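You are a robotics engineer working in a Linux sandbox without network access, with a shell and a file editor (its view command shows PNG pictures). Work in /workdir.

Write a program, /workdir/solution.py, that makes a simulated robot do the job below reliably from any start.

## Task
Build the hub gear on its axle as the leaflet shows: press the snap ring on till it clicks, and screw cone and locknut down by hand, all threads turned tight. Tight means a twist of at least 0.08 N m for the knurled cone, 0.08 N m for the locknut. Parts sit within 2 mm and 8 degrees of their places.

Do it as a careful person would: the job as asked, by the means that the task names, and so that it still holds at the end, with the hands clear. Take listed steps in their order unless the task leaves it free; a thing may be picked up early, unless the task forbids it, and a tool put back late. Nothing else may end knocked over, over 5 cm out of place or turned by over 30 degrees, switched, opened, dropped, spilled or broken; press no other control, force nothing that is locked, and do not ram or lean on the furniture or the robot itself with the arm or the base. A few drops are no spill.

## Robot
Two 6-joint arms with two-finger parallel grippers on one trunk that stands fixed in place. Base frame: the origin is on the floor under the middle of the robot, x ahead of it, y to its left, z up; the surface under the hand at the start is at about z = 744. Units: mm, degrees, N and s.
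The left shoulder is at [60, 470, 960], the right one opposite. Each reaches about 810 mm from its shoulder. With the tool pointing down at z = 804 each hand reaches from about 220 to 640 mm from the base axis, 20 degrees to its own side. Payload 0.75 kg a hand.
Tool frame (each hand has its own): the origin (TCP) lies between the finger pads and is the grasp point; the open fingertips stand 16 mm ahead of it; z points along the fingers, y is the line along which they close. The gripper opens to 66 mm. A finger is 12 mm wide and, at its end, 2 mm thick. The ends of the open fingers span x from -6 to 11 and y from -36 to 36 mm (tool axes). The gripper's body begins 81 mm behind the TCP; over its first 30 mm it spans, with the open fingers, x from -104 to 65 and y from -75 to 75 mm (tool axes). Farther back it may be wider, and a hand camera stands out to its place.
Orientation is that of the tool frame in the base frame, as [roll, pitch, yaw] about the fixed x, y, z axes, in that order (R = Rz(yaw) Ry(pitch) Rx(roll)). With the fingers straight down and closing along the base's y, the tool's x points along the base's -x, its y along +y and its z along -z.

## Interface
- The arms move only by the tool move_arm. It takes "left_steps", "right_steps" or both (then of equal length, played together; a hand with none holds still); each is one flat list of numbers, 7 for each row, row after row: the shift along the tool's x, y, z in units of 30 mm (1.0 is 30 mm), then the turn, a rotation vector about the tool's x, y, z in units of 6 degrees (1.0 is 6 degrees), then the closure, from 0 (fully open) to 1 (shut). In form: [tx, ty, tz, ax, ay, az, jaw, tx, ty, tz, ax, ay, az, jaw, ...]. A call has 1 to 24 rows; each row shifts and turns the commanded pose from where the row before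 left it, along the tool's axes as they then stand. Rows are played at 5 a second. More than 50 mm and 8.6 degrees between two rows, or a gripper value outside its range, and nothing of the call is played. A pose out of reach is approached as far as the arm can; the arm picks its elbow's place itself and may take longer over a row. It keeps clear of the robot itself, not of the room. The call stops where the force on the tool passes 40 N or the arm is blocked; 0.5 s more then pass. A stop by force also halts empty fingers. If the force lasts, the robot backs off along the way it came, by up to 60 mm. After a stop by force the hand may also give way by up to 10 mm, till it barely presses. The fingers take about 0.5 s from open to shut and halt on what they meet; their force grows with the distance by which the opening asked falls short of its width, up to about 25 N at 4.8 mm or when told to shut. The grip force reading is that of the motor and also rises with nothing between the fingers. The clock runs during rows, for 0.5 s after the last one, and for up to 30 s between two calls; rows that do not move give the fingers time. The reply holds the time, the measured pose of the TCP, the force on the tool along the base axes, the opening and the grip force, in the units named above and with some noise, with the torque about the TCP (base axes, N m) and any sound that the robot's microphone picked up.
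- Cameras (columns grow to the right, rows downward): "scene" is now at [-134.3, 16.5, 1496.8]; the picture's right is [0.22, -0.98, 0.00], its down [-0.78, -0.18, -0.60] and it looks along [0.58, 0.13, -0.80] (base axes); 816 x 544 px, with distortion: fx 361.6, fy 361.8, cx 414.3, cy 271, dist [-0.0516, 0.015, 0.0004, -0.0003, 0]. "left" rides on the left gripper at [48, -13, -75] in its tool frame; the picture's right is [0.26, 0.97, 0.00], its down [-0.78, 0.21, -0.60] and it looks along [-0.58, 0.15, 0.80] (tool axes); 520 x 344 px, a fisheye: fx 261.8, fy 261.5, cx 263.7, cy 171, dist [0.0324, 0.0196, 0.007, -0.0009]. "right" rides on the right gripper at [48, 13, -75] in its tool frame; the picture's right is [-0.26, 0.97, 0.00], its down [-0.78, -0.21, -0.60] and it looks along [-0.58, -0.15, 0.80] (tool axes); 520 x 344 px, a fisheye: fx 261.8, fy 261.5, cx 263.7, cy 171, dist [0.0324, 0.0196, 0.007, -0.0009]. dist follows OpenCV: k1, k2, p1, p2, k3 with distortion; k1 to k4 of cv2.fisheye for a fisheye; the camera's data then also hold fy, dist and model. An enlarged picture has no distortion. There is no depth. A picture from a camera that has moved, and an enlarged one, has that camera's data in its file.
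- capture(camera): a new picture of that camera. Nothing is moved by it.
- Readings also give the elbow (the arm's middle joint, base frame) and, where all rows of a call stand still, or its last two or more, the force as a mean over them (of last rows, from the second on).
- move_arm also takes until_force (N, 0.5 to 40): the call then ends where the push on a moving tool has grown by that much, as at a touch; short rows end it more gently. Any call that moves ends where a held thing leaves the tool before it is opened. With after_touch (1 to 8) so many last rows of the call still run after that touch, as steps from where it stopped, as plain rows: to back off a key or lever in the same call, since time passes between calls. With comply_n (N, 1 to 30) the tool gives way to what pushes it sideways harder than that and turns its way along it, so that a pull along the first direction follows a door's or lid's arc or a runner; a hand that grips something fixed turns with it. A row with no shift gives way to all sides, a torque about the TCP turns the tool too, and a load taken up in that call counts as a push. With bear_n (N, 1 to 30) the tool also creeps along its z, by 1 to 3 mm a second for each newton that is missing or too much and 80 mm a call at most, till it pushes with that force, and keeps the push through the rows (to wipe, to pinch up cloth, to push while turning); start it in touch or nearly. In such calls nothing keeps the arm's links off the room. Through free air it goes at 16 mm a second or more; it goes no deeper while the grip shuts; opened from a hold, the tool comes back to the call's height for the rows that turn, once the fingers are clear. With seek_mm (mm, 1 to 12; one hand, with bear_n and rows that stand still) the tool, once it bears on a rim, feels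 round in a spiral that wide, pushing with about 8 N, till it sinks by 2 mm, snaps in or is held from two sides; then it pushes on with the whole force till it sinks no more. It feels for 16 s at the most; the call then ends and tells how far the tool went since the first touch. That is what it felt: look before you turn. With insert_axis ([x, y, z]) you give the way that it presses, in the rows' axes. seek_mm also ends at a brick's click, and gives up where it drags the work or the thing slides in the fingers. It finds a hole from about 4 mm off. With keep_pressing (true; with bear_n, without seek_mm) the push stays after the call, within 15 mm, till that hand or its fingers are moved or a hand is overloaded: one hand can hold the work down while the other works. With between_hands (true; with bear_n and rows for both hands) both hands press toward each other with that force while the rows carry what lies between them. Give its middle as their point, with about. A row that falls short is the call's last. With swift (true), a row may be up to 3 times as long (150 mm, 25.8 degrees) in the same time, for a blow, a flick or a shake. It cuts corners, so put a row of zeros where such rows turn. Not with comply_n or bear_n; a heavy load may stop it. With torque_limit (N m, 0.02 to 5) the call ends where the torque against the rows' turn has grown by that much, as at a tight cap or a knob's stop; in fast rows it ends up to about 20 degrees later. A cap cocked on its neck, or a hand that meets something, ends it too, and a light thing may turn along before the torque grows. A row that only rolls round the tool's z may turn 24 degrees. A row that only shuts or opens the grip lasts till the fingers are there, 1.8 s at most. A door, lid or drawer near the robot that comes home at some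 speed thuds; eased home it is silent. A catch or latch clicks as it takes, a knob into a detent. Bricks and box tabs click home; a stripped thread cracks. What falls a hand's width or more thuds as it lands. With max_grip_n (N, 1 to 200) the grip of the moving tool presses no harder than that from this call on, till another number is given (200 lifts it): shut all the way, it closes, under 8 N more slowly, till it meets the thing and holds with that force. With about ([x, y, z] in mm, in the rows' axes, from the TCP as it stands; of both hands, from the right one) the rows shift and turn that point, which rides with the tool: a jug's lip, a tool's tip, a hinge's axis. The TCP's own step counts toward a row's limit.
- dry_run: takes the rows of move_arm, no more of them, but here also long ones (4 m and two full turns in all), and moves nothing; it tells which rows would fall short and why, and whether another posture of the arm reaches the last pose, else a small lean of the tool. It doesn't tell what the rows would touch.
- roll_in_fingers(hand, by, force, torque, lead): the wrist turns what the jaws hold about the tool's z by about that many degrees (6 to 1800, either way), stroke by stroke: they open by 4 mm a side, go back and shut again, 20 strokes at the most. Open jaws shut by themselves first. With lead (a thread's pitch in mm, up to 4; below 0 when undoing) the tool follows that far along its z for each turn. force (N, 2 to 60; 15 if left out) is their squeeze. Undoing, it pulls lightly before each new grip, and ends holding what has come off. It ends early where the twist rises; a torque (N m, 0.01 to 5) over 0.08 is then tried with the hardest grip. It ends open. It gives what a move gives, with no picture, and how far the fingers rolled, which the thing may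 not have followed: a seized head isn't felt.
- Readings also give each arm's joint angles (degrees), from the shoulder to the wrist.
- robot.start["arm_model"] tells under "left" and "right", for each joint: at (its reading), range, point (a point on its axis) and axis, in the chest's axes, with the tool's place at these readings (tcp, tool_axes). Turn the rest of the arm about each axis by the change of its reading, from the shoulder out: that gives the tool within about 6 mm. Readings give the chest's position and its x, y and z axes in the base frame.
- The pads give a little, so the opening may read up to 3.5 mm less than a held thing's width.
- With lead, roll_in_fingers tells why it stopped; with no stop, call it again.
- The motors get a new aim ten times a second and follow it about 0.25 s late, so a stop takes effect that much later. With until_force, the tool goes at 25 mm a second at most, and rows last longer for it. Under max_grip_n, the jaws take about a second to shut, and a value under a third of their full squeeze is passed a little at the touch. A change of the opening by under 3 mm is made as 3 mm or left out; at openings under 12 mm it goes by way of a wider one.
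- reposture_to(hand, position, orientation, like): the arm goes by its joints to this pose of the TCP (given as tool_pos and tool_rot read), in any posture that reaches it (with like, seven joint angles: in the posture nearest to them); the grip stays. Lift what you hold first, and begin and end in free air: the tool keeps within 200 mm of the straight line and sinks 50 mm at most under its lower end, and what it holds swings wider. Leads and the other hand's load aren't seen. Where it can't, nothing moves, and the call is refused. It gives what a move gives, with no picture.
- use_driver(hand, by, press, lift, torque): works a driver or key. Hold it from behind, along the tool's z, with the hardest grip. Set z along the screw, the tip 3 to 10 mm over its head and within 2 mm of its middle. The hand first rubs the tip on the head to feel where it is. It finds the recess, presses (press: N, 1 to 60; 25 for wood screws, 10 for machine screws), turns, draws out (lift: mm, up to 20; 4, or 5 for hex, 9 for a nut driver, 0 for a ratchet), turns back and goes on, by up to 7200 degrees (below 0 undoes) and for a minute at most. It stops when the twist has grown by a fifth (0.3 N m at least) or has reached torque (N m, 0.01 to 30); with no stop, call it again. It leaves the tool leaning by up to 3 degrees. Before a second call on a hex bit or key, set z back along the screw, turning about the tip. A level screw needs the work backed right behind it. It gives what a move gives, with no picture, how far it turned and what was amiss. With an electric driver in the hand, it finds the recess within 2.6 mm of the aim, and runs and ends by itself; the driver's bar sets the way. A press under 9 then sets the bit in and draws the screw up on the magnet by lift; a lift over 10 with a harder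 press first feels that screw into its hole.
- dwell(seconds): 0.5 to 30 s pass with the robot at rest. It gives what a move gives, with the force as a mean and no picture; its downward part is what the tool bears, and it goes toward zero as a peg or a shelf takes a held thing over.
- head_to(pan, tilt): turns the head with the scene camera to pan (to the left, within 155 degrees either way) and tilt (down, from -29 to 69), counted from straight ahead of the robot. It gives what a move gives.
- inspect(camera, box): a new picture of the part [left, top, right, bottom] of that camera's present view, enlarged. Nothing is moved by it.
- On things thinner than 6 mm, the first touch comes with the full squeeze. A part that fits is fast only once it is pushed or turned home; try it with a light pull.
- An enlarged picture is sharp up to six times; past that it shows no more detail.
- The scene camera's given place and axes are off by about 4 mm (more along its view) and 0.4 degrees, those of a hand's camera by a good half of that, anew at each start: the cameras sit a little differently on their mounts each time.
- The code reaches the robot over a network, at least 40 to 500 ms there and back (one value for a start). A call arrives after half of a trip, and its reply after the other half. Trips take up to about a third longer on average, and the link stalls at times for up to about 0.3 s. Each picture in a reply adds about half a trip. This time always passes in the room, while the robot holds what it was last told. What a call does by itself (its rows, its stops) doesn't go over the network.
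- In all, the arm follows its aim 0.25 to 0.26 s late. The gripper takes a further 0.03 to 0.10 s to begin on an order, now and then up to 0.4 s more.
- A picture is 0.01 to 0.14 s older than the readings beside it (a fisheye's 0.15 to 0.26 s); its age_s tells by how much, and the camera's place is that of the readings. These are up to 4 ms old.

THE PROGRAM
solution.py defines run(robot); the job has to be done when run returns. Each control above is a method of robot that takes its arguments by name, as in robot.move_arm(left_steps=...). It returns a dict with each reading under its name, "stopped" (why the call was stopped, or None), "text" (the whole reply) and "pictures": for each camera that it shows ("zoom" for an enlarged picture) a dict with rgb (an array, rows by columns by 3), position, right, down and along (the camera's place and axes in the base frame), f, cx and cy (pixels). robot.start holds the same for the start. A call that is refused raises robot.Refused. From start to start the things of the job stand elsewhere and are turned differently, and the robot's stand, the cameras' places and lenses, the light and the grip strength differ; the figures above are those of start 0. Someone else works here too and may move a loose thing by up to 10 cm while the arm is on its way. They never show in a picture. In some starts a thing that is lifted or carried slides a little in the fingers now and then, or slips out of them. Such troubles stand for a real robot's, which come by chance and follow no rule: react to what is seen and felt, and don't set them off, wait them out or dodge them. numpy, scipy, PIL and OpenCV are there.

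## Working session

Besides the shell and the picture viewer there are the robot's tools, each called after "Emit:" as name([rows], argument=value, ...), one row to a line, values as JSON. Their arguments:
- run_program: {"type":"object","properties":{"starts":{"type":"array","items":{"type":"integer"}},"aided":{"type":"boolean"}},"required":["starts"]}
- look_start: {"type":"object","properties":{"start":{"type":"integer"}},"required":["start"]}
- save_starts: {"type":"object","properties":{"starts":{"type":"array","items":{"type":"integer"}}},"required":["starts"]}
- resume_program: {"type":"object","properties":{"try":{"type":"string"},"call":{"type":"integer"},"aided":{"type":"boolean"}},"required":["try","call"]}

Start 0 reads:
time_s: 0.0
left_tool_pos: [389.7, 253.1, 1056.7]
left_tool_rot: [179.3, -1.0, 179.9]
left_ft_force: [-0.6, 0.1, 0.4]
left_torque: [0.01, 0.01, 0.01]
left_gripper_width: 66.0
left_finger_force: 0.1
left_joint angles: [33.3, 7.7, 0.0, 80.9, 0.0, 92.6, 33.1]
left_elbow: [142.9, 416.1, 1249.0]
right_tool_pos: [350.0, -33.4, 1011.2]
right_tool_rot: [-178.9, -0.8, -179.5]
right_ft_force: [-0.1, -0.6, 0.4]
right_torque: [-0.02, 0.01, -0.02]
right_gripper_width: 66.0
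right_finger_force: 0.1
right_joint angles: [56.4, 38.6, 0.0, 41.2, 0.1, 101.6, 55.8]
right_elbow: [188.8, -274.9, 1158.0]
chest position: [0.1, 0.0, 960.0]
chest axes: [[1.0, 0.0, 0.0], [0.0, 1.0, 0.0], [0.0, 0.0, 1.0]]
head pan, tilt: [12.8, 53.3]
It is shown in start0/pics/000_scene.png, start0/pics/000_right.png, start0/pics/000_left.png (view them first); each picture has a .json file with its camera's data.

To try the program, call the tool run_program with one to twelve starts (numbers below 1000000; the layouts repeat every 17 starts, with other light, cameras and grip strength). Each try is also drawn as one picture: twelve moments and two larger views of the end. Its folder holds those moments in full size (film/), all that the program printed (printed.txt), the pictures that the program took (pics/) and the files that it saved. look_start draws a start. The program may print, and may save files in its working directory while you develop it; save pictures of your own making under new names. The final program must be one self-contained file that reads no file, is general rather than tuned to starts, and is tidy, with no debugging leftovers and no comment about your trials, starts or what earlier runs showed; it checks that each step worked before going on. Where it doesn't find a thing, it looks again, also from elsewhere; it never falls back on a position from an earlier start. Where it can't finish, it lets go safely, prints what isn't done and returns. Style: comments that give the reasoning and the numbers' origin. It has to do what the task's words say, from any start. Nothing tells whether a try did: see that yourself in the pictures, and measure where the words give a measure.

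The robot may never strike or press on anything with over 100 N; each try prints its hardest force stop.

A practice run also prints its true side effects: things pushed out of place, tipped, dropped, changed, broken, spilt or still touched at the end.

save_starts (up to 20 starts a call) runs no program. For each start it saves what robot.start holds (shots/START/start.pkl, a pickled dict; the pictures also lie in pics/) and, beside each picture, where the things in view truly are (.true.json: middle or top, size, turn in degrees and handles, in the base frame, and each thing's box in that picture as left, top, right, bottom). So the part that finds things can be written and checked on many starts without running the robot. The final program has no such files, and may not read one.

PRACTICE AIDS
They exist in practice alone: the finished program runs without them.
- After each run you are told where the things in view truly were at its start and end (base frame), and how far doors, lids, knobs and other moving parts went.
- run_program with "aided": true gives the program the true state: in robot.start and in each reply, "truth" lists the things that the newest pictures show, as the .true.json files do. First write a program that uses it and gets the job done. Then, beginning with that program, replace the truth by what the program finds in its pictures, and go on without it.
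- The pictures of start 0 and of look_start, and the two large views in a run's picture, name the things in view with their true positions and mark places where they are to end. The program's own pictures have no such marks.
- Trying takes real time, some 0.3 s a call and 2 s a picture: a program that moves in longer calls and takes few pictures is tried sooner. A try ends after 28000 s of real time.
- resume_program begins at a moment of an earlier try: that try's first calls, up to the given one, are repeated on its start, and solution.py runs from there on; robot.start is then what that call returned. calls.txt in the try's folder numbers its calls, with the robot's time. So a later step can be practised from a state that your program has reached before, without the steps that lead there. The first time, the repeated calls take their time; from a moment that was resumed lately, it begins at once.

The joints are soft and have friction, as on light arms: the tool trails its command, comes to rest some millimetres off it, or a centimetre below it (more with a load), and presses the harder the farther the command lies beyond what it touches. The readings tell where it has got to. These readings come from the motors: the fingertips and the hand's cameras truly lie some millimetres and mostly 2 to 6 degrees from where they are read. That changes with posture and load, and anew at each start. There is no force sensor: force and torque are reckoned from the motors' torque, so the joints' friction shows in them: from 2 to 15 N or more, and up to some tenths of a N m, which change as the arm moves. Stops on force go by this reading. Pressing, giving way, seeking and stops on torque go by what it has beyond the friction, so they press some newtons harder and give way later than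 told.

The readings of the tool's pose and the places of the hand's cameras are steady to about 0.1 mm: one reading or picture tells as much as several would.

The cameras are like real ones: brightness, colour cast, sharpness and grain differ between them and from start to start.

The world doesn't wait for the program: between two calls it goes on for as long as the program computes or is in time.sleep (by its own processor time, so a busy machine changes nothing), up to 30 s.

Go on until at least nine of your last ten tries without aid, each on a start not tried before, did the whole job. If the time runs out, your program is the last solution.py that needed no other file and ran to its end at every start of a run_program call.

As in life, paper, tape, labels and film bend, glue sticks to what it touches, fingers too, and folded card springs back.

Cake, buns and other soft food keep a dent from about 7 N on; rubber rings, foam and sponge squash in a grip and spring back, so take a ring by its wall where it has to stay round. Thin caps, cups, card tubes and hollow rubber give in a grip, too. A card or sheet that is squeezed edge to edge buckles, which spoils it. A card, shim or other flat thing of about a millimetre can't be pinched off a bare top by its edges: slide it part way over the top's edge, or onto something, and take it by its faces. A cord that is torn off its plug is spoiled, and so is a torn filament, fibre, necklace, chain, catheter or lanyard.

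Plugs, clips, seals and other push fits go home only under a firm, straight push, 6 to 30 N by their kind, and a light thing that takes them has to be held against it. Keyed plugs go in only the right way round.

```bash
cd /workdir; ls -laR . | head -50; cat start0/pics/*.json; nproc; free -g; python3 -V; pip list 2>/dev/null
```

```text
.:
total 16
drwxr-xr-x  4 agent agent 4096 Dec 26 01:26 .
drwxr-xr-x 22 root  root  4096 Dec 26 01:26 ..
drwxr-xr-x  2 agent agent 4096 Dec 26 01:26 pics
drwxr-xr-x  3 agent agent 4096 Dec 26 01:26 start0

./pics:
total 8
drwxr-xr-x 2 agent agent 4096 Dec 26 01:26 .
drwxr-xr-x 4 agent agent 4096 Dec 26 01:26 ..

./start0:
total 12
drwxr-xr-x 3 agent agent 4096 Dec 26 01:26 .
drwxr-xr-x 4 agent agent 4096 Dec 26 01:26 ..
drwxr-xr-x 2 agent agent 4096 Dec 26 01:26 pics

./start0/pics:
total 1244
drwxr-xr-x 2 agent agent   4096 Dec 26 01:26 .
drwxr-xr-x 3 agent agent   4096 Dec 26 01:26 ..
-rw-r--r-- 1 agent agent    269 Jan  1  1970 000_left.json
-rw-r--r-- 1 agent agent 288009 Jan  1  1970 000_left.png
-rw-r--r-- 1 agent agent    271 Jan  1  1970 000_right.json
-rw-r--r-- 1 agent agent 279576 Jan  1  1970 000_right.png
-rw-r--r-- 1 agent agent    272 Jan  1  1970 000_scene.json
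-rw-r--r-- 1 agent agent 678237 Jan  1  1970 000_scene.png
{"position": [343.3, 239.8, 1132.0], "right": [-0.2547, 0.9669, 0.0175], "down": [0.7877, 0.1969, 0.5837], "along": [0.5609, 0.1625, -0.8118], "f": 261.8, "cx": 263.7, "cy": 171.0, "fy": 261.5, "dist": [0.0324, 0.0196, 0.007, -0.0009], "model": "fisheye", "age_s": 0.2}{"position": [303.0, -19.0, 1087.2], "right": [0.2463, 0.969, -0.0211], "down": [0.7868, -0.1871, 0.5881], "along": [0.566, -0.1615, -0.8084], "f": 261.8, "cx": 263.7, "cy": 171.0, "fy": 261.5, "dist": [0.0324, 0.0196, 0.007, -0.0009], "model": "fisheye", "age_s": 0.175}{"position": [-134.3, 16.5, 1496.8], "right": [0.2208, -0.9753, 0.0], "down": [-0.782, -0.177, -0.5976], "along": [0.5829, 0.1319, -0.8018], "f": 361.6, "cx": 414.3, "cy": 271.0, "fy": 361.8, "dist": [-0.0516, 0.015, 0.0004, -0.0003, 0], "model": "radial", "age_s": 0.101}2
               total        used        free      shared  buff/cache   available
Mem:               3           0           3           0           0           3
Swap:              0           0           0
Python 3.13.15
```

View /workdir/start0/pics/000_scene.png

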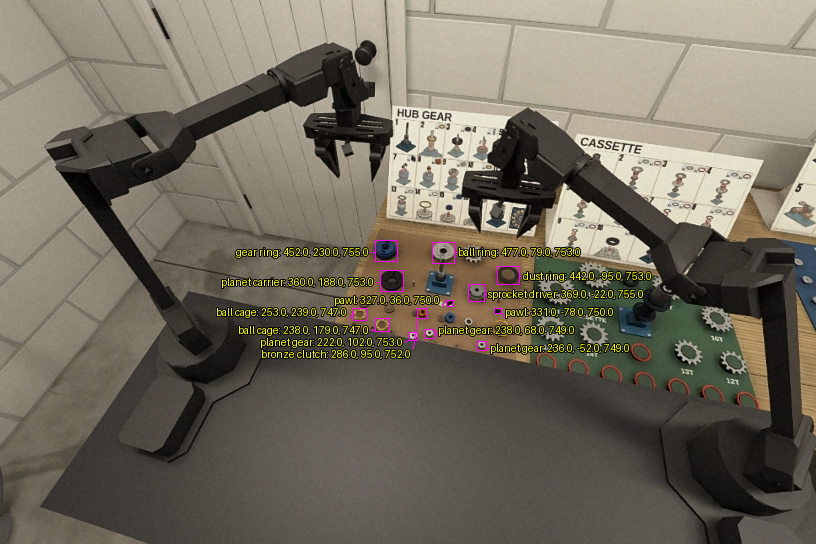

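View /workdir/start0/pics/000_right.png

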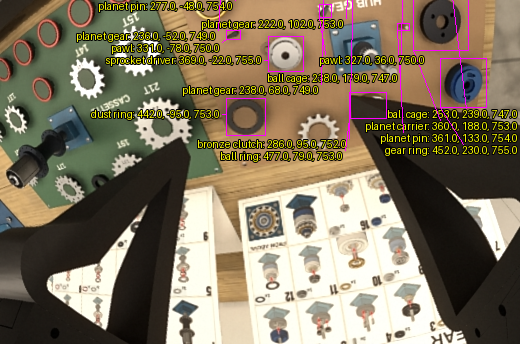

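View /workdir/start0/pics/000_left.png

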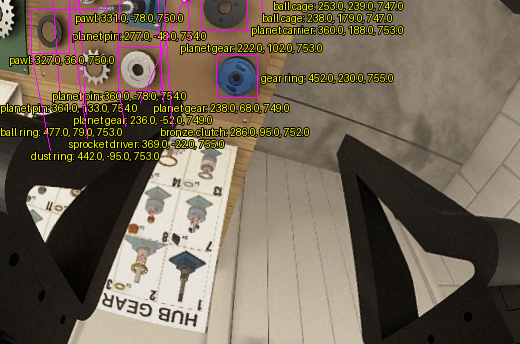

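Emit:
save_starts(starts=[0,1,2,3,4,5,6,7,8,9,10,11,12,13,14,15,16])

```text
shots/0: start.pkl, pics/000_scene.true.json, pics/000_right.true.json, pics/000_left.true.json
shots/1: start.pkl, pics/000_scene.true.json, pics/000_right.true.json, pics/000_left.true.json
shots/2: start.pkl, pics/000_scene.true.json, pics/000_right.true.json, pics/000_left.true.json
shots/3: start.pkl, pics/000_scene.true.json, pics/000_right.true.json, pics/000_left.true.json
shots/4: start.pkl, pics/000_scene.true.json, pics/000_right.true.json, pics/000_left.true.json
shots/5: start.pkl, pics/000_scene.true.json, pics/000_right.true.json, pics/000_left.true.json
shots/6: start.pkl, pics/000_scene.true.json, pics/000_right.true.json, pics/000_left.true.json
shots/7: start.pkl, pics/000_scene.true.json, pics/000_right.true.json, pics/000_left.true.json
shots/8: start.pkl, pics/000_scene.true.json, pics/000_right.true.json, pics/000_left.true.json
shots/9: start.pkl, pics/000_scene.true.json, pics/000_right.true.json, pics/000_left.true.json
shots/10: start.pkl, pics/000_scene.true.json, pics/000_right.true.json, pics/000_left.true.json
shots/11: start.pkl, pics/000_scene.true.json, pics/000_right.true.json, pics/000_left.true.json
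shots/12: start.pkl, pics/000_scene.true.json, pics/000_right.true.json, pics/000_left.true.json
shots/13: start.pkl, pics/000_scene.true.json, pics/000_right.true.json, pics/000_left.true.json
shots/14: start.pkl, pics/000_scene.true.json, pics/000_right.true.json, pics/000_left.true.json
shots/15: start.pkl, pics/000_scene.true.json, pics/000_right.true.json, pics/000_left.true.json
shots/16: start.pkl, pics/000_scene.true.json, pics/000_right.true.json, pics/000_left.true.json
```

```bash
cd /workdir; python3 -c "
import numpy, scipy, cv2, PIL; print(numpy.__version__, scipy.__version__, cv2.__version__, PIL.__version__)"; python3 -m pip list 2>/dev/null; which gcc g++ clang; ls /workdir/*
```

```text
2.3.5 1.16.1 4.12.0 12.3.0
/workdir/pics:

/workdir/shots:
0
1
10
11
12
13
14
15
16
2
3
4
5
6
7
8
9

/workdir/start0:
picswhich: no gcc in (/usr/local/sbin:/usr/local/bin:/usr/sbin:/usr/bin:/sbin:/bin)
which: no g++ in (/usr/local/sbin:/usr/local/bin:/usr/sbin:/usr/bin:/sbin:/bin)
which: no clang in (/usr/local/sbin:/usr/local/bin:/usr/sbin:/usr/bin:/sbin:/bin)
```

```bash
cd /workdir; ls -la shots/0 shots/0/pics; cat shots/0/pics/000_scene.true.json; echo; python3 -c "
import pickle
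s=pickle.load(open('shots/0/start.pkl','rb'))
for k,v in s.items():
    if k=='pictures':
        for c,p in v.items(): print(c,{a:(b if a!='rgb' else b.shape) for a,b in p.items()})
    else: print(k,':',v)
"
```

```text
shots/0:
total 2368
drwxr-xr-x  3 agent agent    4096 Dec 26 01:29 .
drwxr-xr-x 19 agent agent    4096 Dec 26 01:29 ..
drwxr-xr-x  2 agent agent    4096 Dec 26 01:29 pics
-rw-r--r--  1 agent agent 2410006 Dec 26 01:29 start.pkl

shots/0/pics:
total 1244
drwxr-xr-x 2 agent agent   4096 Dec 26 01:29 .
drwxr-xr-x 3 agent agent   4096 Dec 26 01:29 ..
-rw-r--r-- 1 agent agent    269 Jan  1  1970 000_left.json
-rw-r--r-- 1 agent agent 277056 Jan  1  1970 000_left.png
-rw-r--r-- 1 agent agent   2699 Jan  1  1970 000_left.true.json
-rw-r--r-- 1 agent agent    271 Jan  1  1970 000_right.json
-rw-r--r-- 1 agent agent 267192 Jan  1  1970 000_right.png
-rw-r--r-- 1 agent agent   2676 Jan  1  1970 000_right.true.json
-rw-r--r-- 1 agent agent    272 Jan  1  1970 000_scene.json
-rw-r--r-- 1 agent agent 691391 Jan  1  1970 000_scene.png
-rw-r--r-- 1 agent agent   2632 Jan  1  1970 000_scene.true.json
{"time_s": 0.0, "things": [{"name": "ball cage", "centre": [253.0, 239.0, 747.0], "size": [31.0, 31.0, 6.0], "yaw": -91.0, "tilt": 0, "foot_top_z": [744.0, 750.0], "box": [353, 308, 366, 320]}, {"name": "ball cage", "centre": [238.0, 179.0, 747.0], "size": [31.0, 31.0, 6.0], "yaw": -112.0, "tilt": 0, "foot_top_z": [744.0, 750.0], "box": [375, 318, 389, 331]}, {"name": "planet carrier", "centre": [360.0, 188.0, 753.0], "size": [58.0, 58.0, 10.0], "yaw": -90.0, "tilt": 0, "foot_top_z": [748.0, 758.0], "box": [380, 270, 403, 291]}, {"name": "planet pin", "centre": [277.0, -48.0, 754.0], "size": [6.0, 6.0, 20.0], "yaw": -105.0, "tilt": 0, "foot_top_z": [744.0, 764.0]}, {"name":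 "planet gear", "centre": [222.0, 102.0, 753.0], "size": [16.0, 16.0, 10.0], "yaw": -90.0, "tilt": 0, "foot_top_z": [748.0, 758.0], "box": [409, 332, 417, 340]}, {"name": "planet pin", "centre": [360.0, -78.0, 754.0], "size": [6.0, 6.0, 20.0], "yaw": -37.0, "tilt": 0, "foot_top_z": [744.0, 764.0]}, {"name": "planet gear", "centre": [238.0, 68.0, 749.0], "size": [16.0, 16.0, 10.0], "yaw": -84.0, "tilt": 0, "foot_top_z": [744.0, 754.0], "box": [425, 329, 434, 338]}, {"name": "planet pin", "centre": [361.0, 133.0, 754.0], "size": [6.0, 6.0, 20.0], "yaw": 157.0, "tilt": 0, "foot_top_z": [744.0, 764.0]}, {"name": "planet gear", "centre": [236.0, -52.0, 749.0], "size": [16.0, 16.0, 10.0], "yaw": -104.0, "tilt": 0, "foot_top_z": [744.0, 754.0], "box": [477, 341, 486, 350]}, {"name": "gear ring", "centre": [452.0, 230.0, 755.0], "size": [57.0, 58.0, 22.0], "yaw": -98.0, "tilt": 0, "foot_top_z": [744.0, 766.0], "box": [375, 240, 397, 261]}, {"name": "pawl", "centre": [327.0, 36.0, 750.0], "size": [15.0, 7.0, 13.0], "yaw": 143.0, "tilt": 0, "foot_top_z": [744.0, 757.0], "box": [446, 300, 453, 306]}, {"name": "pawl", "centre": [331.0, -78.0, 750.0], "size": [15.0, 7.0, 13.0], "yaw": -73.0, "tilt": 0, "foot_top_z": [744.0, 757.0], "box": [494, 308, 501, 313]}, {"name": "bronze clutch", "centre": [286.0, 95.0, 752.0], "size": [22.0, 22.0, 12.0], "yaw": -105.0, "tilt": 12, "foot_top_z": [743.0, 761.0], "box": [417, 308, 427, 318]}, {"name": "ball ring", "centre": [477.0, 79.0, 753.0], "size": [58.0, 58.0, 18.0], "yaw": -89.0, "tilt": 0, "foot_top_z": [744.0, 762.0], "box": [432, 242, 454, 263]}, {"name": "sprocket driver", "centre": [369.0, -22.0, 755.0], "size": [41.0, 42.0, 22.0], "yaw": -86.0, "tilt": 0, "foot_top_z": [744.0, 766.0], "box": [468, 284, 484, 301]}, {"name": "dust ring",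 "centre": [442.0, -95.0, 753.0], "size": [54.0, 54.0, 3.0], "yaw": -90.0, "tilt": 0, "foot_top_z": [752.0, 755.0], "box": [497, 266, 519, 284]}]}
stopped : None
text : time_s: 0.0
left_tool_pos: [389.7, 253.1, 1056.7]
left_tool_rot: [179.3, -1.0, 179.9]
left_ft_force: [-0.6, 0.1, 0.4]
left_torque: [0.01, 0.01, 0.01]
left_gripper_width: 66.0
left_finger_force: 0.1
left_joint angles: [33.3, 7.7, 0.0, 80.9, 0.0, 92.6, 33.1]
left_elbow: [142.9, 416.1, 1249.0]
right_tool_pos: [350.0, -33.4, 1011.2]
right_tool_rot: [-178.9, -0.8, -179.5]
right_ft_force: [-0.1, -0.6, 0.4]
right_torque: [-0.02, 0.01, -0.02]
right_gripper_width: 66.0
right_finger_force: 0.1
right_joint angles: [56.4, 38.6, 0.0, 41.2, 0.1, 101.6, 55.8]
right_elbow: [188.8, -274.9, 1158.0]
chest position: [0.1, 0.0, 960.0]
chest axes: [[1.0, 0.0, 0.0], [0.0, 1.0, 0.0], [0.0, 0.0, 1.0]]
head pan, tilt: [12.8, 53.3]
time_s : 0.0
left_tool_pos : [389.7, 253.1, 1056.7]
left_tool_rot : [179.3, -1.0, 179.9]
left_ft_force : [-0.6, 0.1, 0.4]
left_torque : [0.01, 0.01, 0.01]
left_gripper_width : 66.0
left_finger_force : 0.1
left_joint angles : [33.3, 7.7, 0.0, 80.9, 0.0, 92.6, 33.1]
left_elbow : [142.9, 416.1, 1249.0]
right_tool_pos : [350.0, -33.4, 1011.2]
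right_tool_rot : [-178.9, -0.8, -179.5]
right_ft_force : [-0.1, -0.6, 0.4]
right_torque : [-0.02, 0.01, -0.02]
right_gripper_width : 66.0
right_finger_force : 0.1
right_joint angles : [56.4, 38.6, 0.0, 41.2, 0.1, 101.6, 55.8]
right_elbow : [188.8, -274.9, 1158.0]
chest position : [0.1, 0.0, 960.0]
chest axes : [[1.0, 0.0, 0.0], [0.0, 1.0, 0.0], [0.0, 0.0, 1.0]]
head pan, tilt : [12.8, 53.3]
scene {'position': array([-134.3,   16.5, 1496.8]), 'right': array([ 0.2208, -0.9753,  0.    ]), 'down': array([-0.782 , -0.177 , -0.5976]), 'along': array([ 0.5829,  0.1319, -0.8018]), 'f': 361.6, 'cx': 414.3, 'cy': 271.0, 'fy': 361.8, 'dist': array([-0.0516,  0.015 ,  0.0004, -0.0003,  0.    ]), 'model': 'radial', 'age_s': 0.101, 'rgb': (544, 816, 3)}
right {'position': array([ 303. ,  -19. , 1087.2]), 'right': array([ 0.2463,  0.969 , -0.0211]), 'down': array([ 0.7868, -0.1871,  0.5881]), 'along': array([ 0.566 , -0.1615, -0.8084]), 'f': 261.8, 'cx': 263.7, 'cy': 171.0, 'fy': 261.5, 'dist': array([ 0.0324,  0.0196,  0.007 , -0.0009]), 'model': 'fisheye', 'age_s': 0.175, 'rgb': (344, 520, 3)}
left {'position': array([ 343.3,  239.8, 1132. ]), 'right': array([-0.2547,  0.9669,  0.0175]), 'down': array([0.7877, 0.1969, 0.5837]), 'along': array([ 0.5609,  0.1625, -0.8118]), 'f': 261.8, 'cx': 263.7, 'cy': 171.0, 'fy': 261.5, 'dist': array([ 0.0324,  0.0196,  0.007 , -0.0009]), 'model': 'fisheye', 'age_s': 0.2, 'rgb': (344, 520, 3)}
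arm_model : {'left': {'at': [33.29, 7.7, 0.0, 80.94, 0.02, 92.64, 33.13], 'range': [[-175.0, 175.0], [-104.0, 70.0], [0.0, 0.0], [2.0, 178.0], [-175.0, 175.0], [-105.0, 126.0], [-175.0, 175.0]], 'point': [[60.0, 470.0, -48.0], [60.0, 470.0, 0.0], [60.0, 470.0, 0.0], [142.9, 415.5, 289.3], [310.1, 305.8, 294.0], [393.6, 250.9, 296.4], [391.6, 252.2, 191.7]], 'axis': [[0.0, 0.0, -1.0], [0.5489, 0.8359, 0.0], [0.0, 0.0, 0.0], [0.5489, 0.8359, 0.0], [-0.8357, 0.5487, -0.0237], [0.5489, 0.8359, -0.0004], [0.019, -0.012, 0.9997]], 'slides': [False, False, False, False, False, False, False], 'tcp': [389.9, 253.3, 96.7], 'tool_axes': [[-0.9998, 0.0019, 0.0182], [0.0021, 0.9999, 0.012], [-0.0182, 0.012, -0.9998]]}, 'right': {'at': [56.39, 38.55, 0.0, 41.22, 0.09, 101.61, 55.84], 'range': [[-175.0, 175.0], [-104.0, 70.0], [0.0, 0.0], [2.0, 178.0], [-175.0, 175.0], [-105.0, 126.0], [-175.0, 175.0]], 'point': [[60.0, -470.0, -48.1], [60.0, -470.0, 0.0], [60.0, -470.0, 0.0], [189.3, -275.5, 197.5], [298.2, -111.6, 233.0], [352.7, -29.6, 250.8], [351.1, -31.6, 146.1]], 'axis': [[0.0, 0.0, 1.0], [-0.8329, 0.5535, 0.0], [0.0, 0.0, 0.0], [-0.8329, 0.5535, 0.0], [0.5447, 0.8196, 0.1776], [-0.833, 0.5532, 0.0016], [-0.0147, -0.0192, -0.9997]], 'slides': [False, False, False, False, False, False, False], 'tcp': [349.8, -33.4, 51.1], 'tool_axes': [[-0.9999, -0.009, 0.0141], [-0.0093, 0.9998, -0.019], [-0.0139, -0.0192, -0.9997]]}}
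```

```bash
cd /workdir; python3 -c "
import cv2,numpy as np
ims=[cv2.imread(f'shots/{i}/pics/000_scene.png') for i in range(17)]
ims=[cv2.resize(i,(544,363),interpolation=cv2.INTER_AREA) for i in ims]
ims.append(np.zeros_like(ims[0]))
cv2.imwrite('m0.png',np.vstack([np.hstack(ims[r*3:r*3+3]) for r in range(3)]))
cv2.imwrite('m1.png',np.vstack([np.hstack(ims[r*3:r*3+3]) for r in range(3,6)]))
"
cat > solution.py <<'E'
import numpy as np, cv2
def run(robot):
    print([m for m in dir(robot) if not m.startswith('_')])
    r=robot.reposture_to(hand='right',position=[350,-330,1011],orientation=[180,0,180]); print(r['text'])
    r=robot.reposture_to(hand='left',position=[350,400,1011],orientation=[180,0,180]); print(r['text'])
    r=robot.capture(camera='scene')
    print(r['text'])
    for b in ([380,95,570,245],[385,100,475,165],[460,105,550,170],[385,160,475,230],[460,165,550,240],[340,220,545,370],[345,230,445,300],[430,230,530,300],[345,290,445,360],[430,295,530,365]):
        r=robot.inspect(camera='scene',box=b)
        print(r['text'],{a:(b if a!='rgb' else b.shape) for a,b in r['pictures']['zoom'].items()})
    print(r.get('truth'))
E
```

```text
(no output)
```

Emit:
run_program(starts=[0], aided=true)

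```text
start 0: the program ran to its end; ended at 5 s after 13 calls; force stops 0; side effects: none; picture: runs/002_start0/film.png
truly, at the start (base frame, mm): ball cage middle [253.0, 239.0, 747.0], turned -91.0 degrees; ball cage middle [238.0, 179.0, 747.0], turned -112.0 degrees; planet carrier middle [360.0, 188.0, 753.0], turned -90.0 degrees; planet pin middle [277.0, -48.0, 754.0], turned -105.0 degrees; planet gear middle [222.0, 102.0, 753.0], turned -90.0 degrees; planet pin middle [360.0, -78.0, 754.0], turned -37.0 degrees; planet gear middle [238.0, 68.0, 749.0], turned -84.0 degrees; planet pin middle [361.0, 133.0, 754.0], turned 157.0 degrees; planet gear middle [236.0, -52.0, 749.0], turned -104.0 degrees; gear ring middle [452.0, 230.0, 755.0], turned -98.0 degrees; pawl middle [327.0, 36.0, 750.0], turned 143.0 degrees; pawl middle [331.0, -78.0, 750.0], turned -73.0 degrees; bronze clutch middle [286.0, 95.0, 752.0], turned -105.0 degrees; ball ring middle [477.0, 79.0, 753.0], turned -89.0 degrees; sprocket driver middle [369.0, -22.0, 755.0], turned -86.0 degrees; dust ring middle [442.0, -95.0, 753.0], turned -90.0 degrees
truly, at the end (base frame, mm): ball cage middle [253.0, 239.0, 747.0], turned -91.0 degrees; ball cage middle [238.0, 179.0, 747.0], turned -112.0 degrees; planet carrier middle [360.0, 188.0, 753.0], turned -90.0 degrees; planet pin middle [277.0, -48.0, 754.0], turned -105.0 degrees; planet gear middle [222.0, 102.0, 753.0], turned -90.0 degrees; planet pin middle [360.0, -78.0, 754.0], turned -37.0 degrees; planet gear middle [238.0, 68.0, 749.0], turned -84.0 degrees; planet pin middle [361.0, 133.0, 754.0], turned 157.0 degrees; planet gear middle [236.0, -52.0, 749.0], turned -104.0 degrees; gear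 ring middle [452.0, 230.0, 755.0], turned -98.0 degrees; pawl middle [327.0, 36.0, 750.0], turned 143.0 degrees; pawl middle [331.0, -78.0, 750.0], turned -73.0 degrees; bronze clutch middle [286.0, 95.0, 752.0], turned -105.0 degrees; ball ring middle [477.0, 79.0, 753.0], turned -89.0 degrees; sprocket driver middle [369.0, -22.0, 755.0], turned -86.0 degrees; dust ring middle [442.0, -95.0, 753.0], turned -90.0 degrees
y of its own {'position': array([-134.3,   16.5, 1496.8]), 'right': array([ 0.2208, -0.9753,  0.    ]), 'down': array([-0.782 , -0.177 , -0.5976]), 'along': array([ 0.5829,  0.1319, -0.8018]), 'f': 2769.7, 'cx': -98.9, 'cy': -183.8, 'age_s': 0.106, 'rgb': (542, 816, 3)}
[{'name': 'ball cage', 'centre': [253.0, 239.0, 747.0], 'size': [31.0, 31.0, 6.0], 'yaw': -91.0, 'tilt': 0, 'foot_top_z': [744.0, 750.0]}, {'name': 'ball cage', 'centre': [238.0, 179.0, 747.0], 'size': [31.0, 31.0, 6.0], 'yaw': -112.0, 'tilt': 0, 'foot_top_z': [744.0, 750.0]}, {'name': 'planet carrier', 'centre': [360.0, 188.0, 753.0], 'size': [58.0, 58.0, 10.0], 'yaw': -90.0, 'tilt': 0, 'foot_top_z': [748.0, 758.0]}, {'name': 'planet pin', 'centre': [277.0, -48.0, 754.0], 'size': [6.0, 6.0, 20.0], 'yaw': -105.0, 'tilt': 0, 'foot_top_z': [744.0, 764.0]}, {'name': 'planet gear', 'centre': [222.0, 102.0, 753.0], 'size': [16.0, 16.0, 10.0], 'yaw': -90.0, 'tilt': 0, 'foot_top_z': [748.0, 758.0]}, {'name': 'planet pin', 'centre': [360.0, -78.0, 754.0], 'size': [6.0, 6.0, 20.0], 'yaw': -37.0, 'tilt': 0, 'foot_top_z': [744.0, 764.0]}, {'name': 'planet gear', 'centre': [238.0, 68.0, 749.0], 'size': [16.0, 16.0, 10.0], 'yaw': -84.0, 'tilt': 0, 'foot_top_z': [744.0, 754.0]}, {'name': 'planet pin', 'centre': [361.0, 133.0, 754.0], 'size': [6.0, 6.0, 20.0], 'yaw': 157.0, 'tilt': 0, 'foot_top_z': [744.0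, 764.0]}, {'name': 'planet gear', 'centre': [236.0, -52.0, 749.0], 'size': [16.0, 16.0, 10.0], 'yaw': -104.0, 'tilt': 0, 'foot_top_z': [744.0, 754.0]}, {'name': 'gear ring', 'centre': [452.0, 230.0, 755.0], 'size': [57.0, 58.0, 22.0], 'yaw': -98.0, 'tilt': 0, 'foot_top_z': [744.0, 766.0]}, {'name': 'pawl', 'centre': [327.0, 36.0, 750.0], 'size': [15.0, 7.0, 13.0], 'yaw': 143.0, 'tilt': 0, 'foot_top_z': [744.0, 757.0]}, {'name': 'pawl', 'centre': [331.0, -78.0, 750.0], 'size': [15.0, 7.0, 13.0], 'yaw': -73.0, 'tilt': 0, 'foot_top_z': [744.0, 757.0]}, {'name': 'bronze clutch', 'centre': [286.0, 95.0, 752.0], 'size': [22.0, 22.0, 12.0], 'yaw': -105.0, 'tilt': 12, 'foot_top_z': [743.0, 761.0]}, {'name': 'ball ring', 'centre': [477.0, 79.0, 753.0], 'size': [58.0, 58.0, 18.0], 'yaw': -89.0, 'tilt': 0, 'foot_top_z': [744.0, 762.0]}, {'name': 'sprocket driver', 'centre': [369.0, -22.0, 755.0], 'size': [41.0, 42.0, 22.0], 'yaw': -86.0, 'tilt': 0, 'foot_top_z': [744.0, 766.0]}, {'name': 'dust ring', 'centre': [442.0, -95.0, 753.0], 'size': [54.0, 54.0, 3.0], 'yaw': -90.0, 'tilt': 0, 'foot_top_z': [752.0, 755.0]}]
```

View /workdir/m0.png

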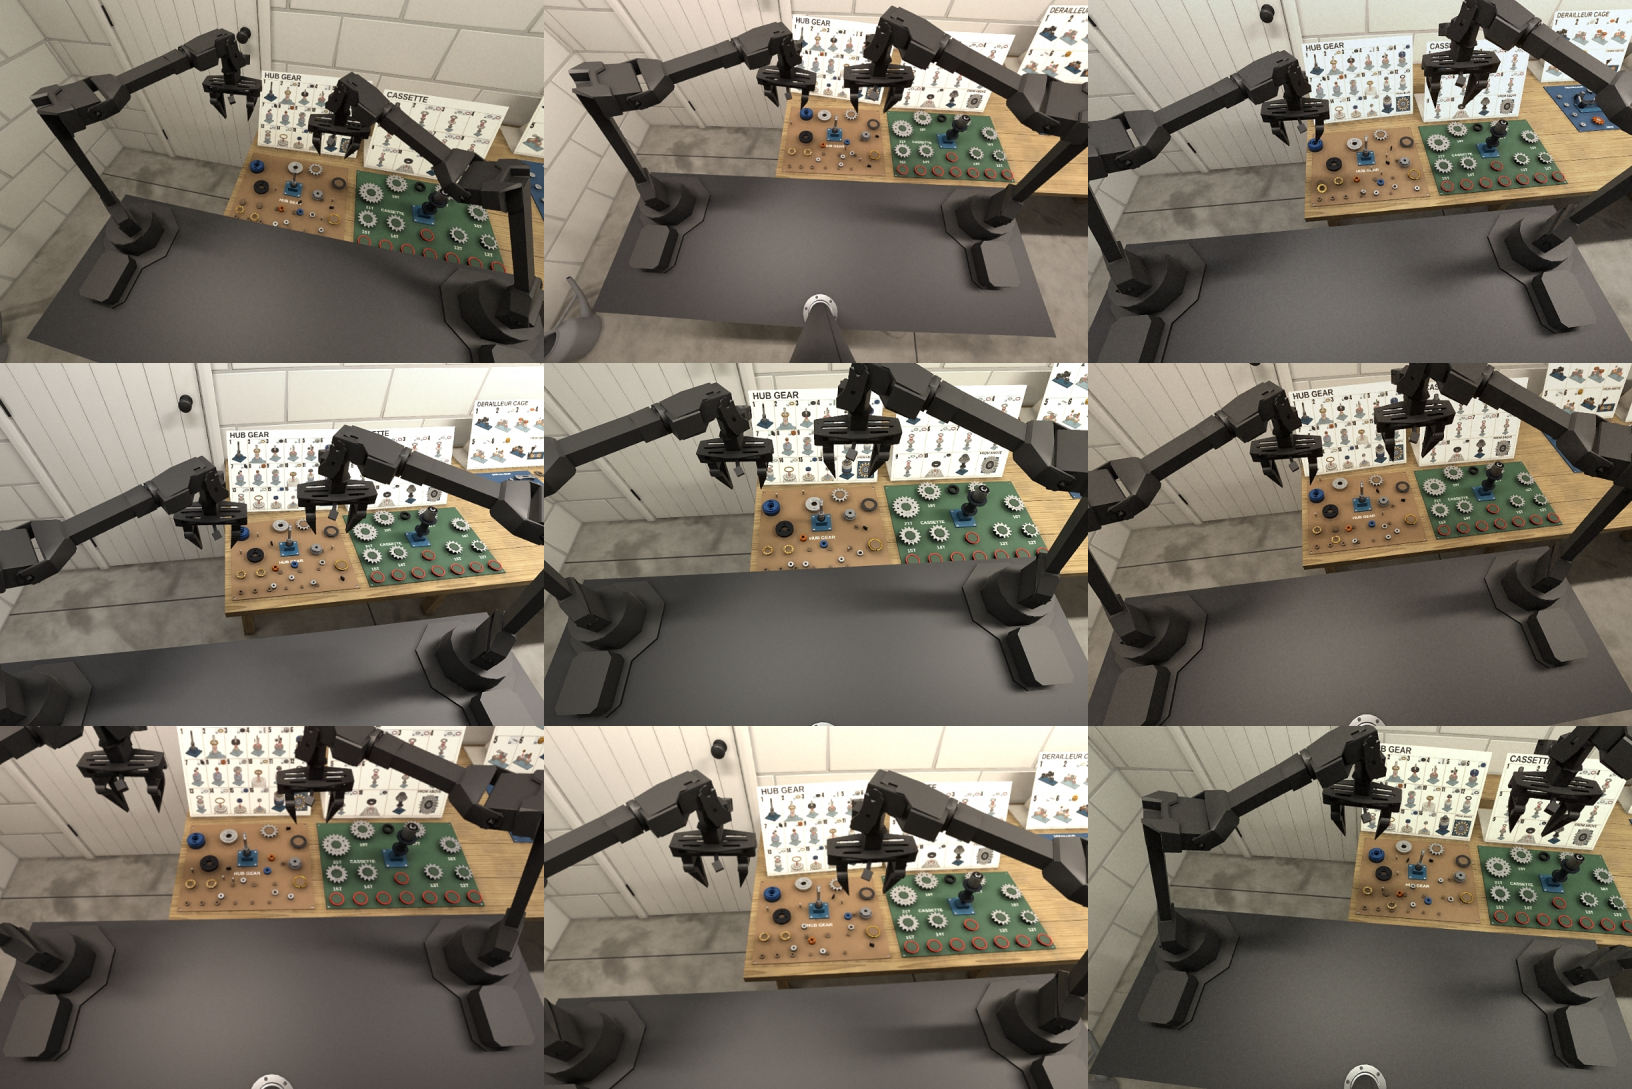

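```bash
cd /workdir; ls runs/002_start0 runs/002_start0/*; cat runs/002_start0/calls.txt; head -c 3000 runs/002_start0/printed.txt
```

```text
runs/002_start0/calls.txt
runs/002_start0/film.png
runs/002_start0/printed.txt
runs/002_start0/solution.py

runs/002_start0:
calls.txt
film
film.png
pics
printed.txt
solution.py

runs/002_start0/film:
00_0s.png
01_0s.png
02_0s.png
03_4s.png
04_4s.png
05_4s.png
06_4s.png
07_4s.png
08_4s.png
09_5s.png
10_5s.png
11_5s.png

runs/002_start0/pics:
000_left.json
000_left.png
000_right.json
000_right.png
000_scene.json
000_scene.png
003_scene.json
003_scene.png
004_zoom.json
004_zoom.png
005_zoom.json
005_zoom.png
006_zoom.json
006_zoom.png
007_zoom.json
007_zoom.png
008_zoom.json
008_zoom.png
009_zoom.json
009_zoom.png
010_zoom.json
010_zoom.png
011_zoom.json
011_zoom.png
012_zoom.json
012_zoom.png
013_zoom.json
013_zoom.png
1 2.1 s reposture_to
2 3.4 s reposture_to
3 3.5 s capture
4 3.6 s inspect
5 3.7 s inspect
6 3.8 s inspect
7 3.9 s inspect
8 4.1 s inspect
9 4.2 s inspect
10 4.3 s inspect
11 4.4 s inspect
12 4.5 s inspect
13 4.6 s inspect
['Refused', 'start']
time_s: 2.1
left_tool_pos: [389.8, 252.9, 1056.7]
left_tool_rot: [179.3, -1.0, 179.9]
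left_ft_force: [1.2, 0.6, -0.4]
left_torque: [0.03, 0.05, -0.04]
left_gripper_width: 66.0
left_finger_force: 0.1
left_joint angles: [33.3, 7.7, 0.0, 81.0, 0.0, 92.6, 33.1]
left_elbow: [142.9, 416.1, 1249.0]
right_tool_pos: [349.8, -328.4, 1004.0]
right_tool_rot: [-179.4, -1.3, 179.8]
right_ft_force: [2.8, 2.4, 1.5]
right_torque: [-0.04, 0.03, -0.07]
right_gripper_width: 66.0
right_finger_force: 0.1
right_joint angles: [26.0, -4.9, 0.0, 106.5, 0.1, 79.9, 26.1]
right_elbow: [90.0, -454.9, 1264.0]
chest position: [0.1, 0.0, 960.0]
chest axes: [[1.0, 0.0, 0.0], [0.0, 1.0, 0.0], [0.0, 0.0, 1.0]]
head pan, tilt: [12.8, 53.3]
time_s: 3.4
left_tool_pos: [350.3, 398.2, 1005.7]
left_tool_rot: [179.8, -1.0, -180.0]
left_ft_force: [3.4, -1.5, 1.4]
left_torque: [0.01, 0.05, 0.07]
left_gripper_width: 66.0
left_finger_force: 0.0
left_joint angles: [13.8, -9.6, 0.0, 111.2, 0.1, 79.5, 13.7]
left_elbow: [68.0, 468.0, 1266.0]
right_tool_pos: [349.6, -328.4, 1003.9]
right_tool_rot: [-179.4, -1.3, 179.8]
right_ft_force: [2.6, 2.0, 0.6]
right_torque: [-0.07, 0.0, -0.05]
right_gripper_width: 66.0
right_finger_force: 0.1
right_joint angles: [26.0, -4.9, 0.0, 106.5, 0.1, 79.9, 26.1]
right_elbow: [90.0, -454.9, 1264.0]
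chest position: [0.1, 0.0, 960.0]
chest axes: [[1.0, 0.0, 0.0], [0.0, 1.0, 0.0], [0.0, 0.0, 1.0]]
head pan, tilt: [12.8, 53.3]
taken
3.53 times; it has an f, cx and cy of its own {'position': array([-134.3,   16.5, 1496.8]), 'right': array([ 0.2208, -0.9753,  0.    ]), 'down': array([-0.782 , -0.177 , -0.5976]), 'along': array([ 0.5829,  0.1319, -0.8018]), 'f': 1275.6, 'cx': 188.7, 'cy': 633.5, 'age_s': 0.089, 'rgb': (542, 816, 3)}
8.13 times; it has an f, cx and cy of its own {'position': array([-134.3,   16.5, 1496.8]), 'right': array([ 0.2208, -0.9753,  0.    ]), 'down': array([-0.782 , -0.177 , -0.5976]), 'along': array([ 0.5829,  0.1319, -0.8018]), 'f': 2938.6, 'cx': 278.5, 'cy': 1407.3, 'age_s': 0.076, 'rgb': (542, 816, 3)}
8.03 times; it has an f, cx and cy of its own {'position': array([-134.3,   16.5, 1496.8]), 'right': array([ 0.2208, -0.9753,  0.    ]), 'down': array([-0.782 , -0.177 , -0.5976]), 'along': array([ 0.5829,  0.1319, -0.8018]), 'f': 2905.4, 'cx': -331.8, 'cy': 1357.3, 'age_s': 0.109, 'rgb': (542, 816, 3)}
7.67 times; it has an f, cx and cy of its own {'position': array([-134.3,   16.5, 1496.8]), 'right': array([ 0.2208, -0.9753,  0.    ]), 'down': array([-0.782 , -0.177 , -0.5976]), 'along': array([ 0.5829,  0.1319, -0.8018]), 'f': 2773.0, 'cx': 286.7, 'cy': 856.2, 'age_s': 0.095, 'rgb': (542, 816, 3)}
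7.11 times; it has an f, cx and cy of its own {'position': array([-134.3,   16.5, 1496.8]), 'right': array([ 0.2208, -0.9753,  0.    ]), 'down': array([-0.782 , -0.177 , -0.5976]), 'along': array([ 0.5829,  0.1319, -0.8018]), 'f': 2569.7, 'cx': -242.7, 'cy': 762.1, 'age_s': 0.081, 'rgb': (542, 816, 3)}
3.58 times; it has an f, cx 
```

View /workdir/runs/002_start0/pics/004_zoom.png

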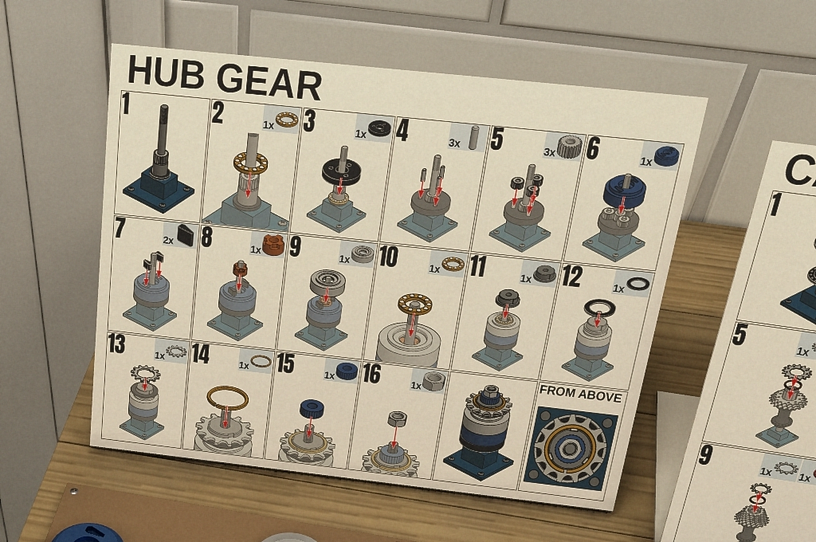

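View /workdir/runs/002_start0/pics/009_zoom.png

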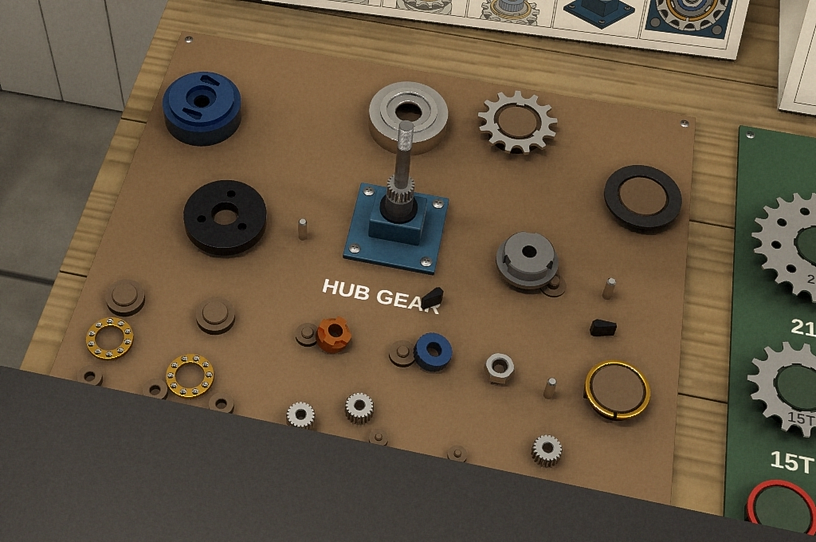

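View /workdir/runs/002_start0/pics/005_zoom.png

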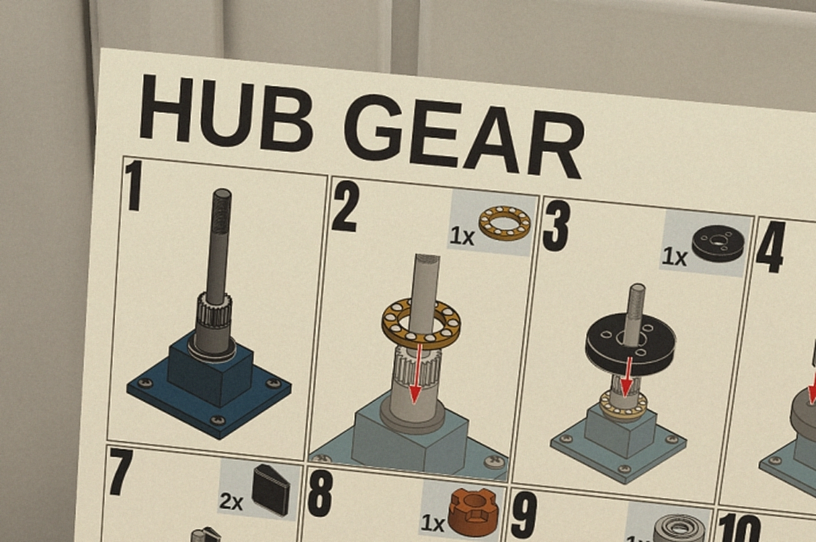

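View /workdir/runs/002_start0/film.png

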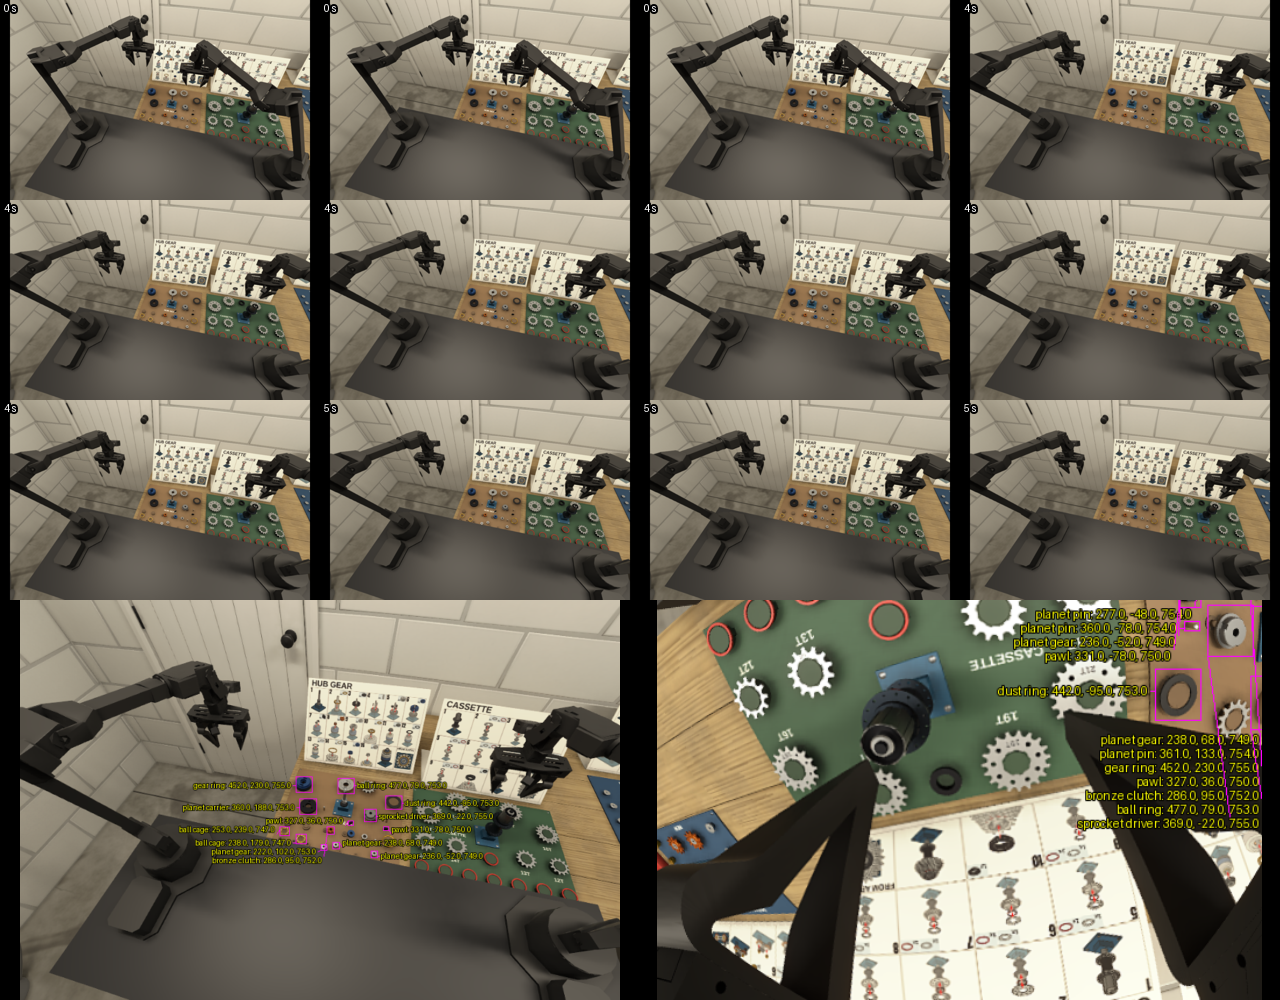

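```bash
cd /workdir; python3 -c "
import cv2,numpy as np
d='runs/002_start0/pics/'
ims=[cv2.imread(d+f'{i:03d}_zoom.png') for i in range(6,9)]
cv2.imwrite('m0.png',np.vstack([np.hstack([ims[0],ims[1]]),np.hstack([ims[2],ims[2]*0])]))
ims=[cv2.imread(d+f'{i:03d}_zoom.png') for i in range(10,14)]
cv2.imwrite('m1.png',np.vstack([np.hstack([ims[0],ims[1]]),np.hstack([ims[2],ims[3]])]))
"
```

```text
(no output)
```

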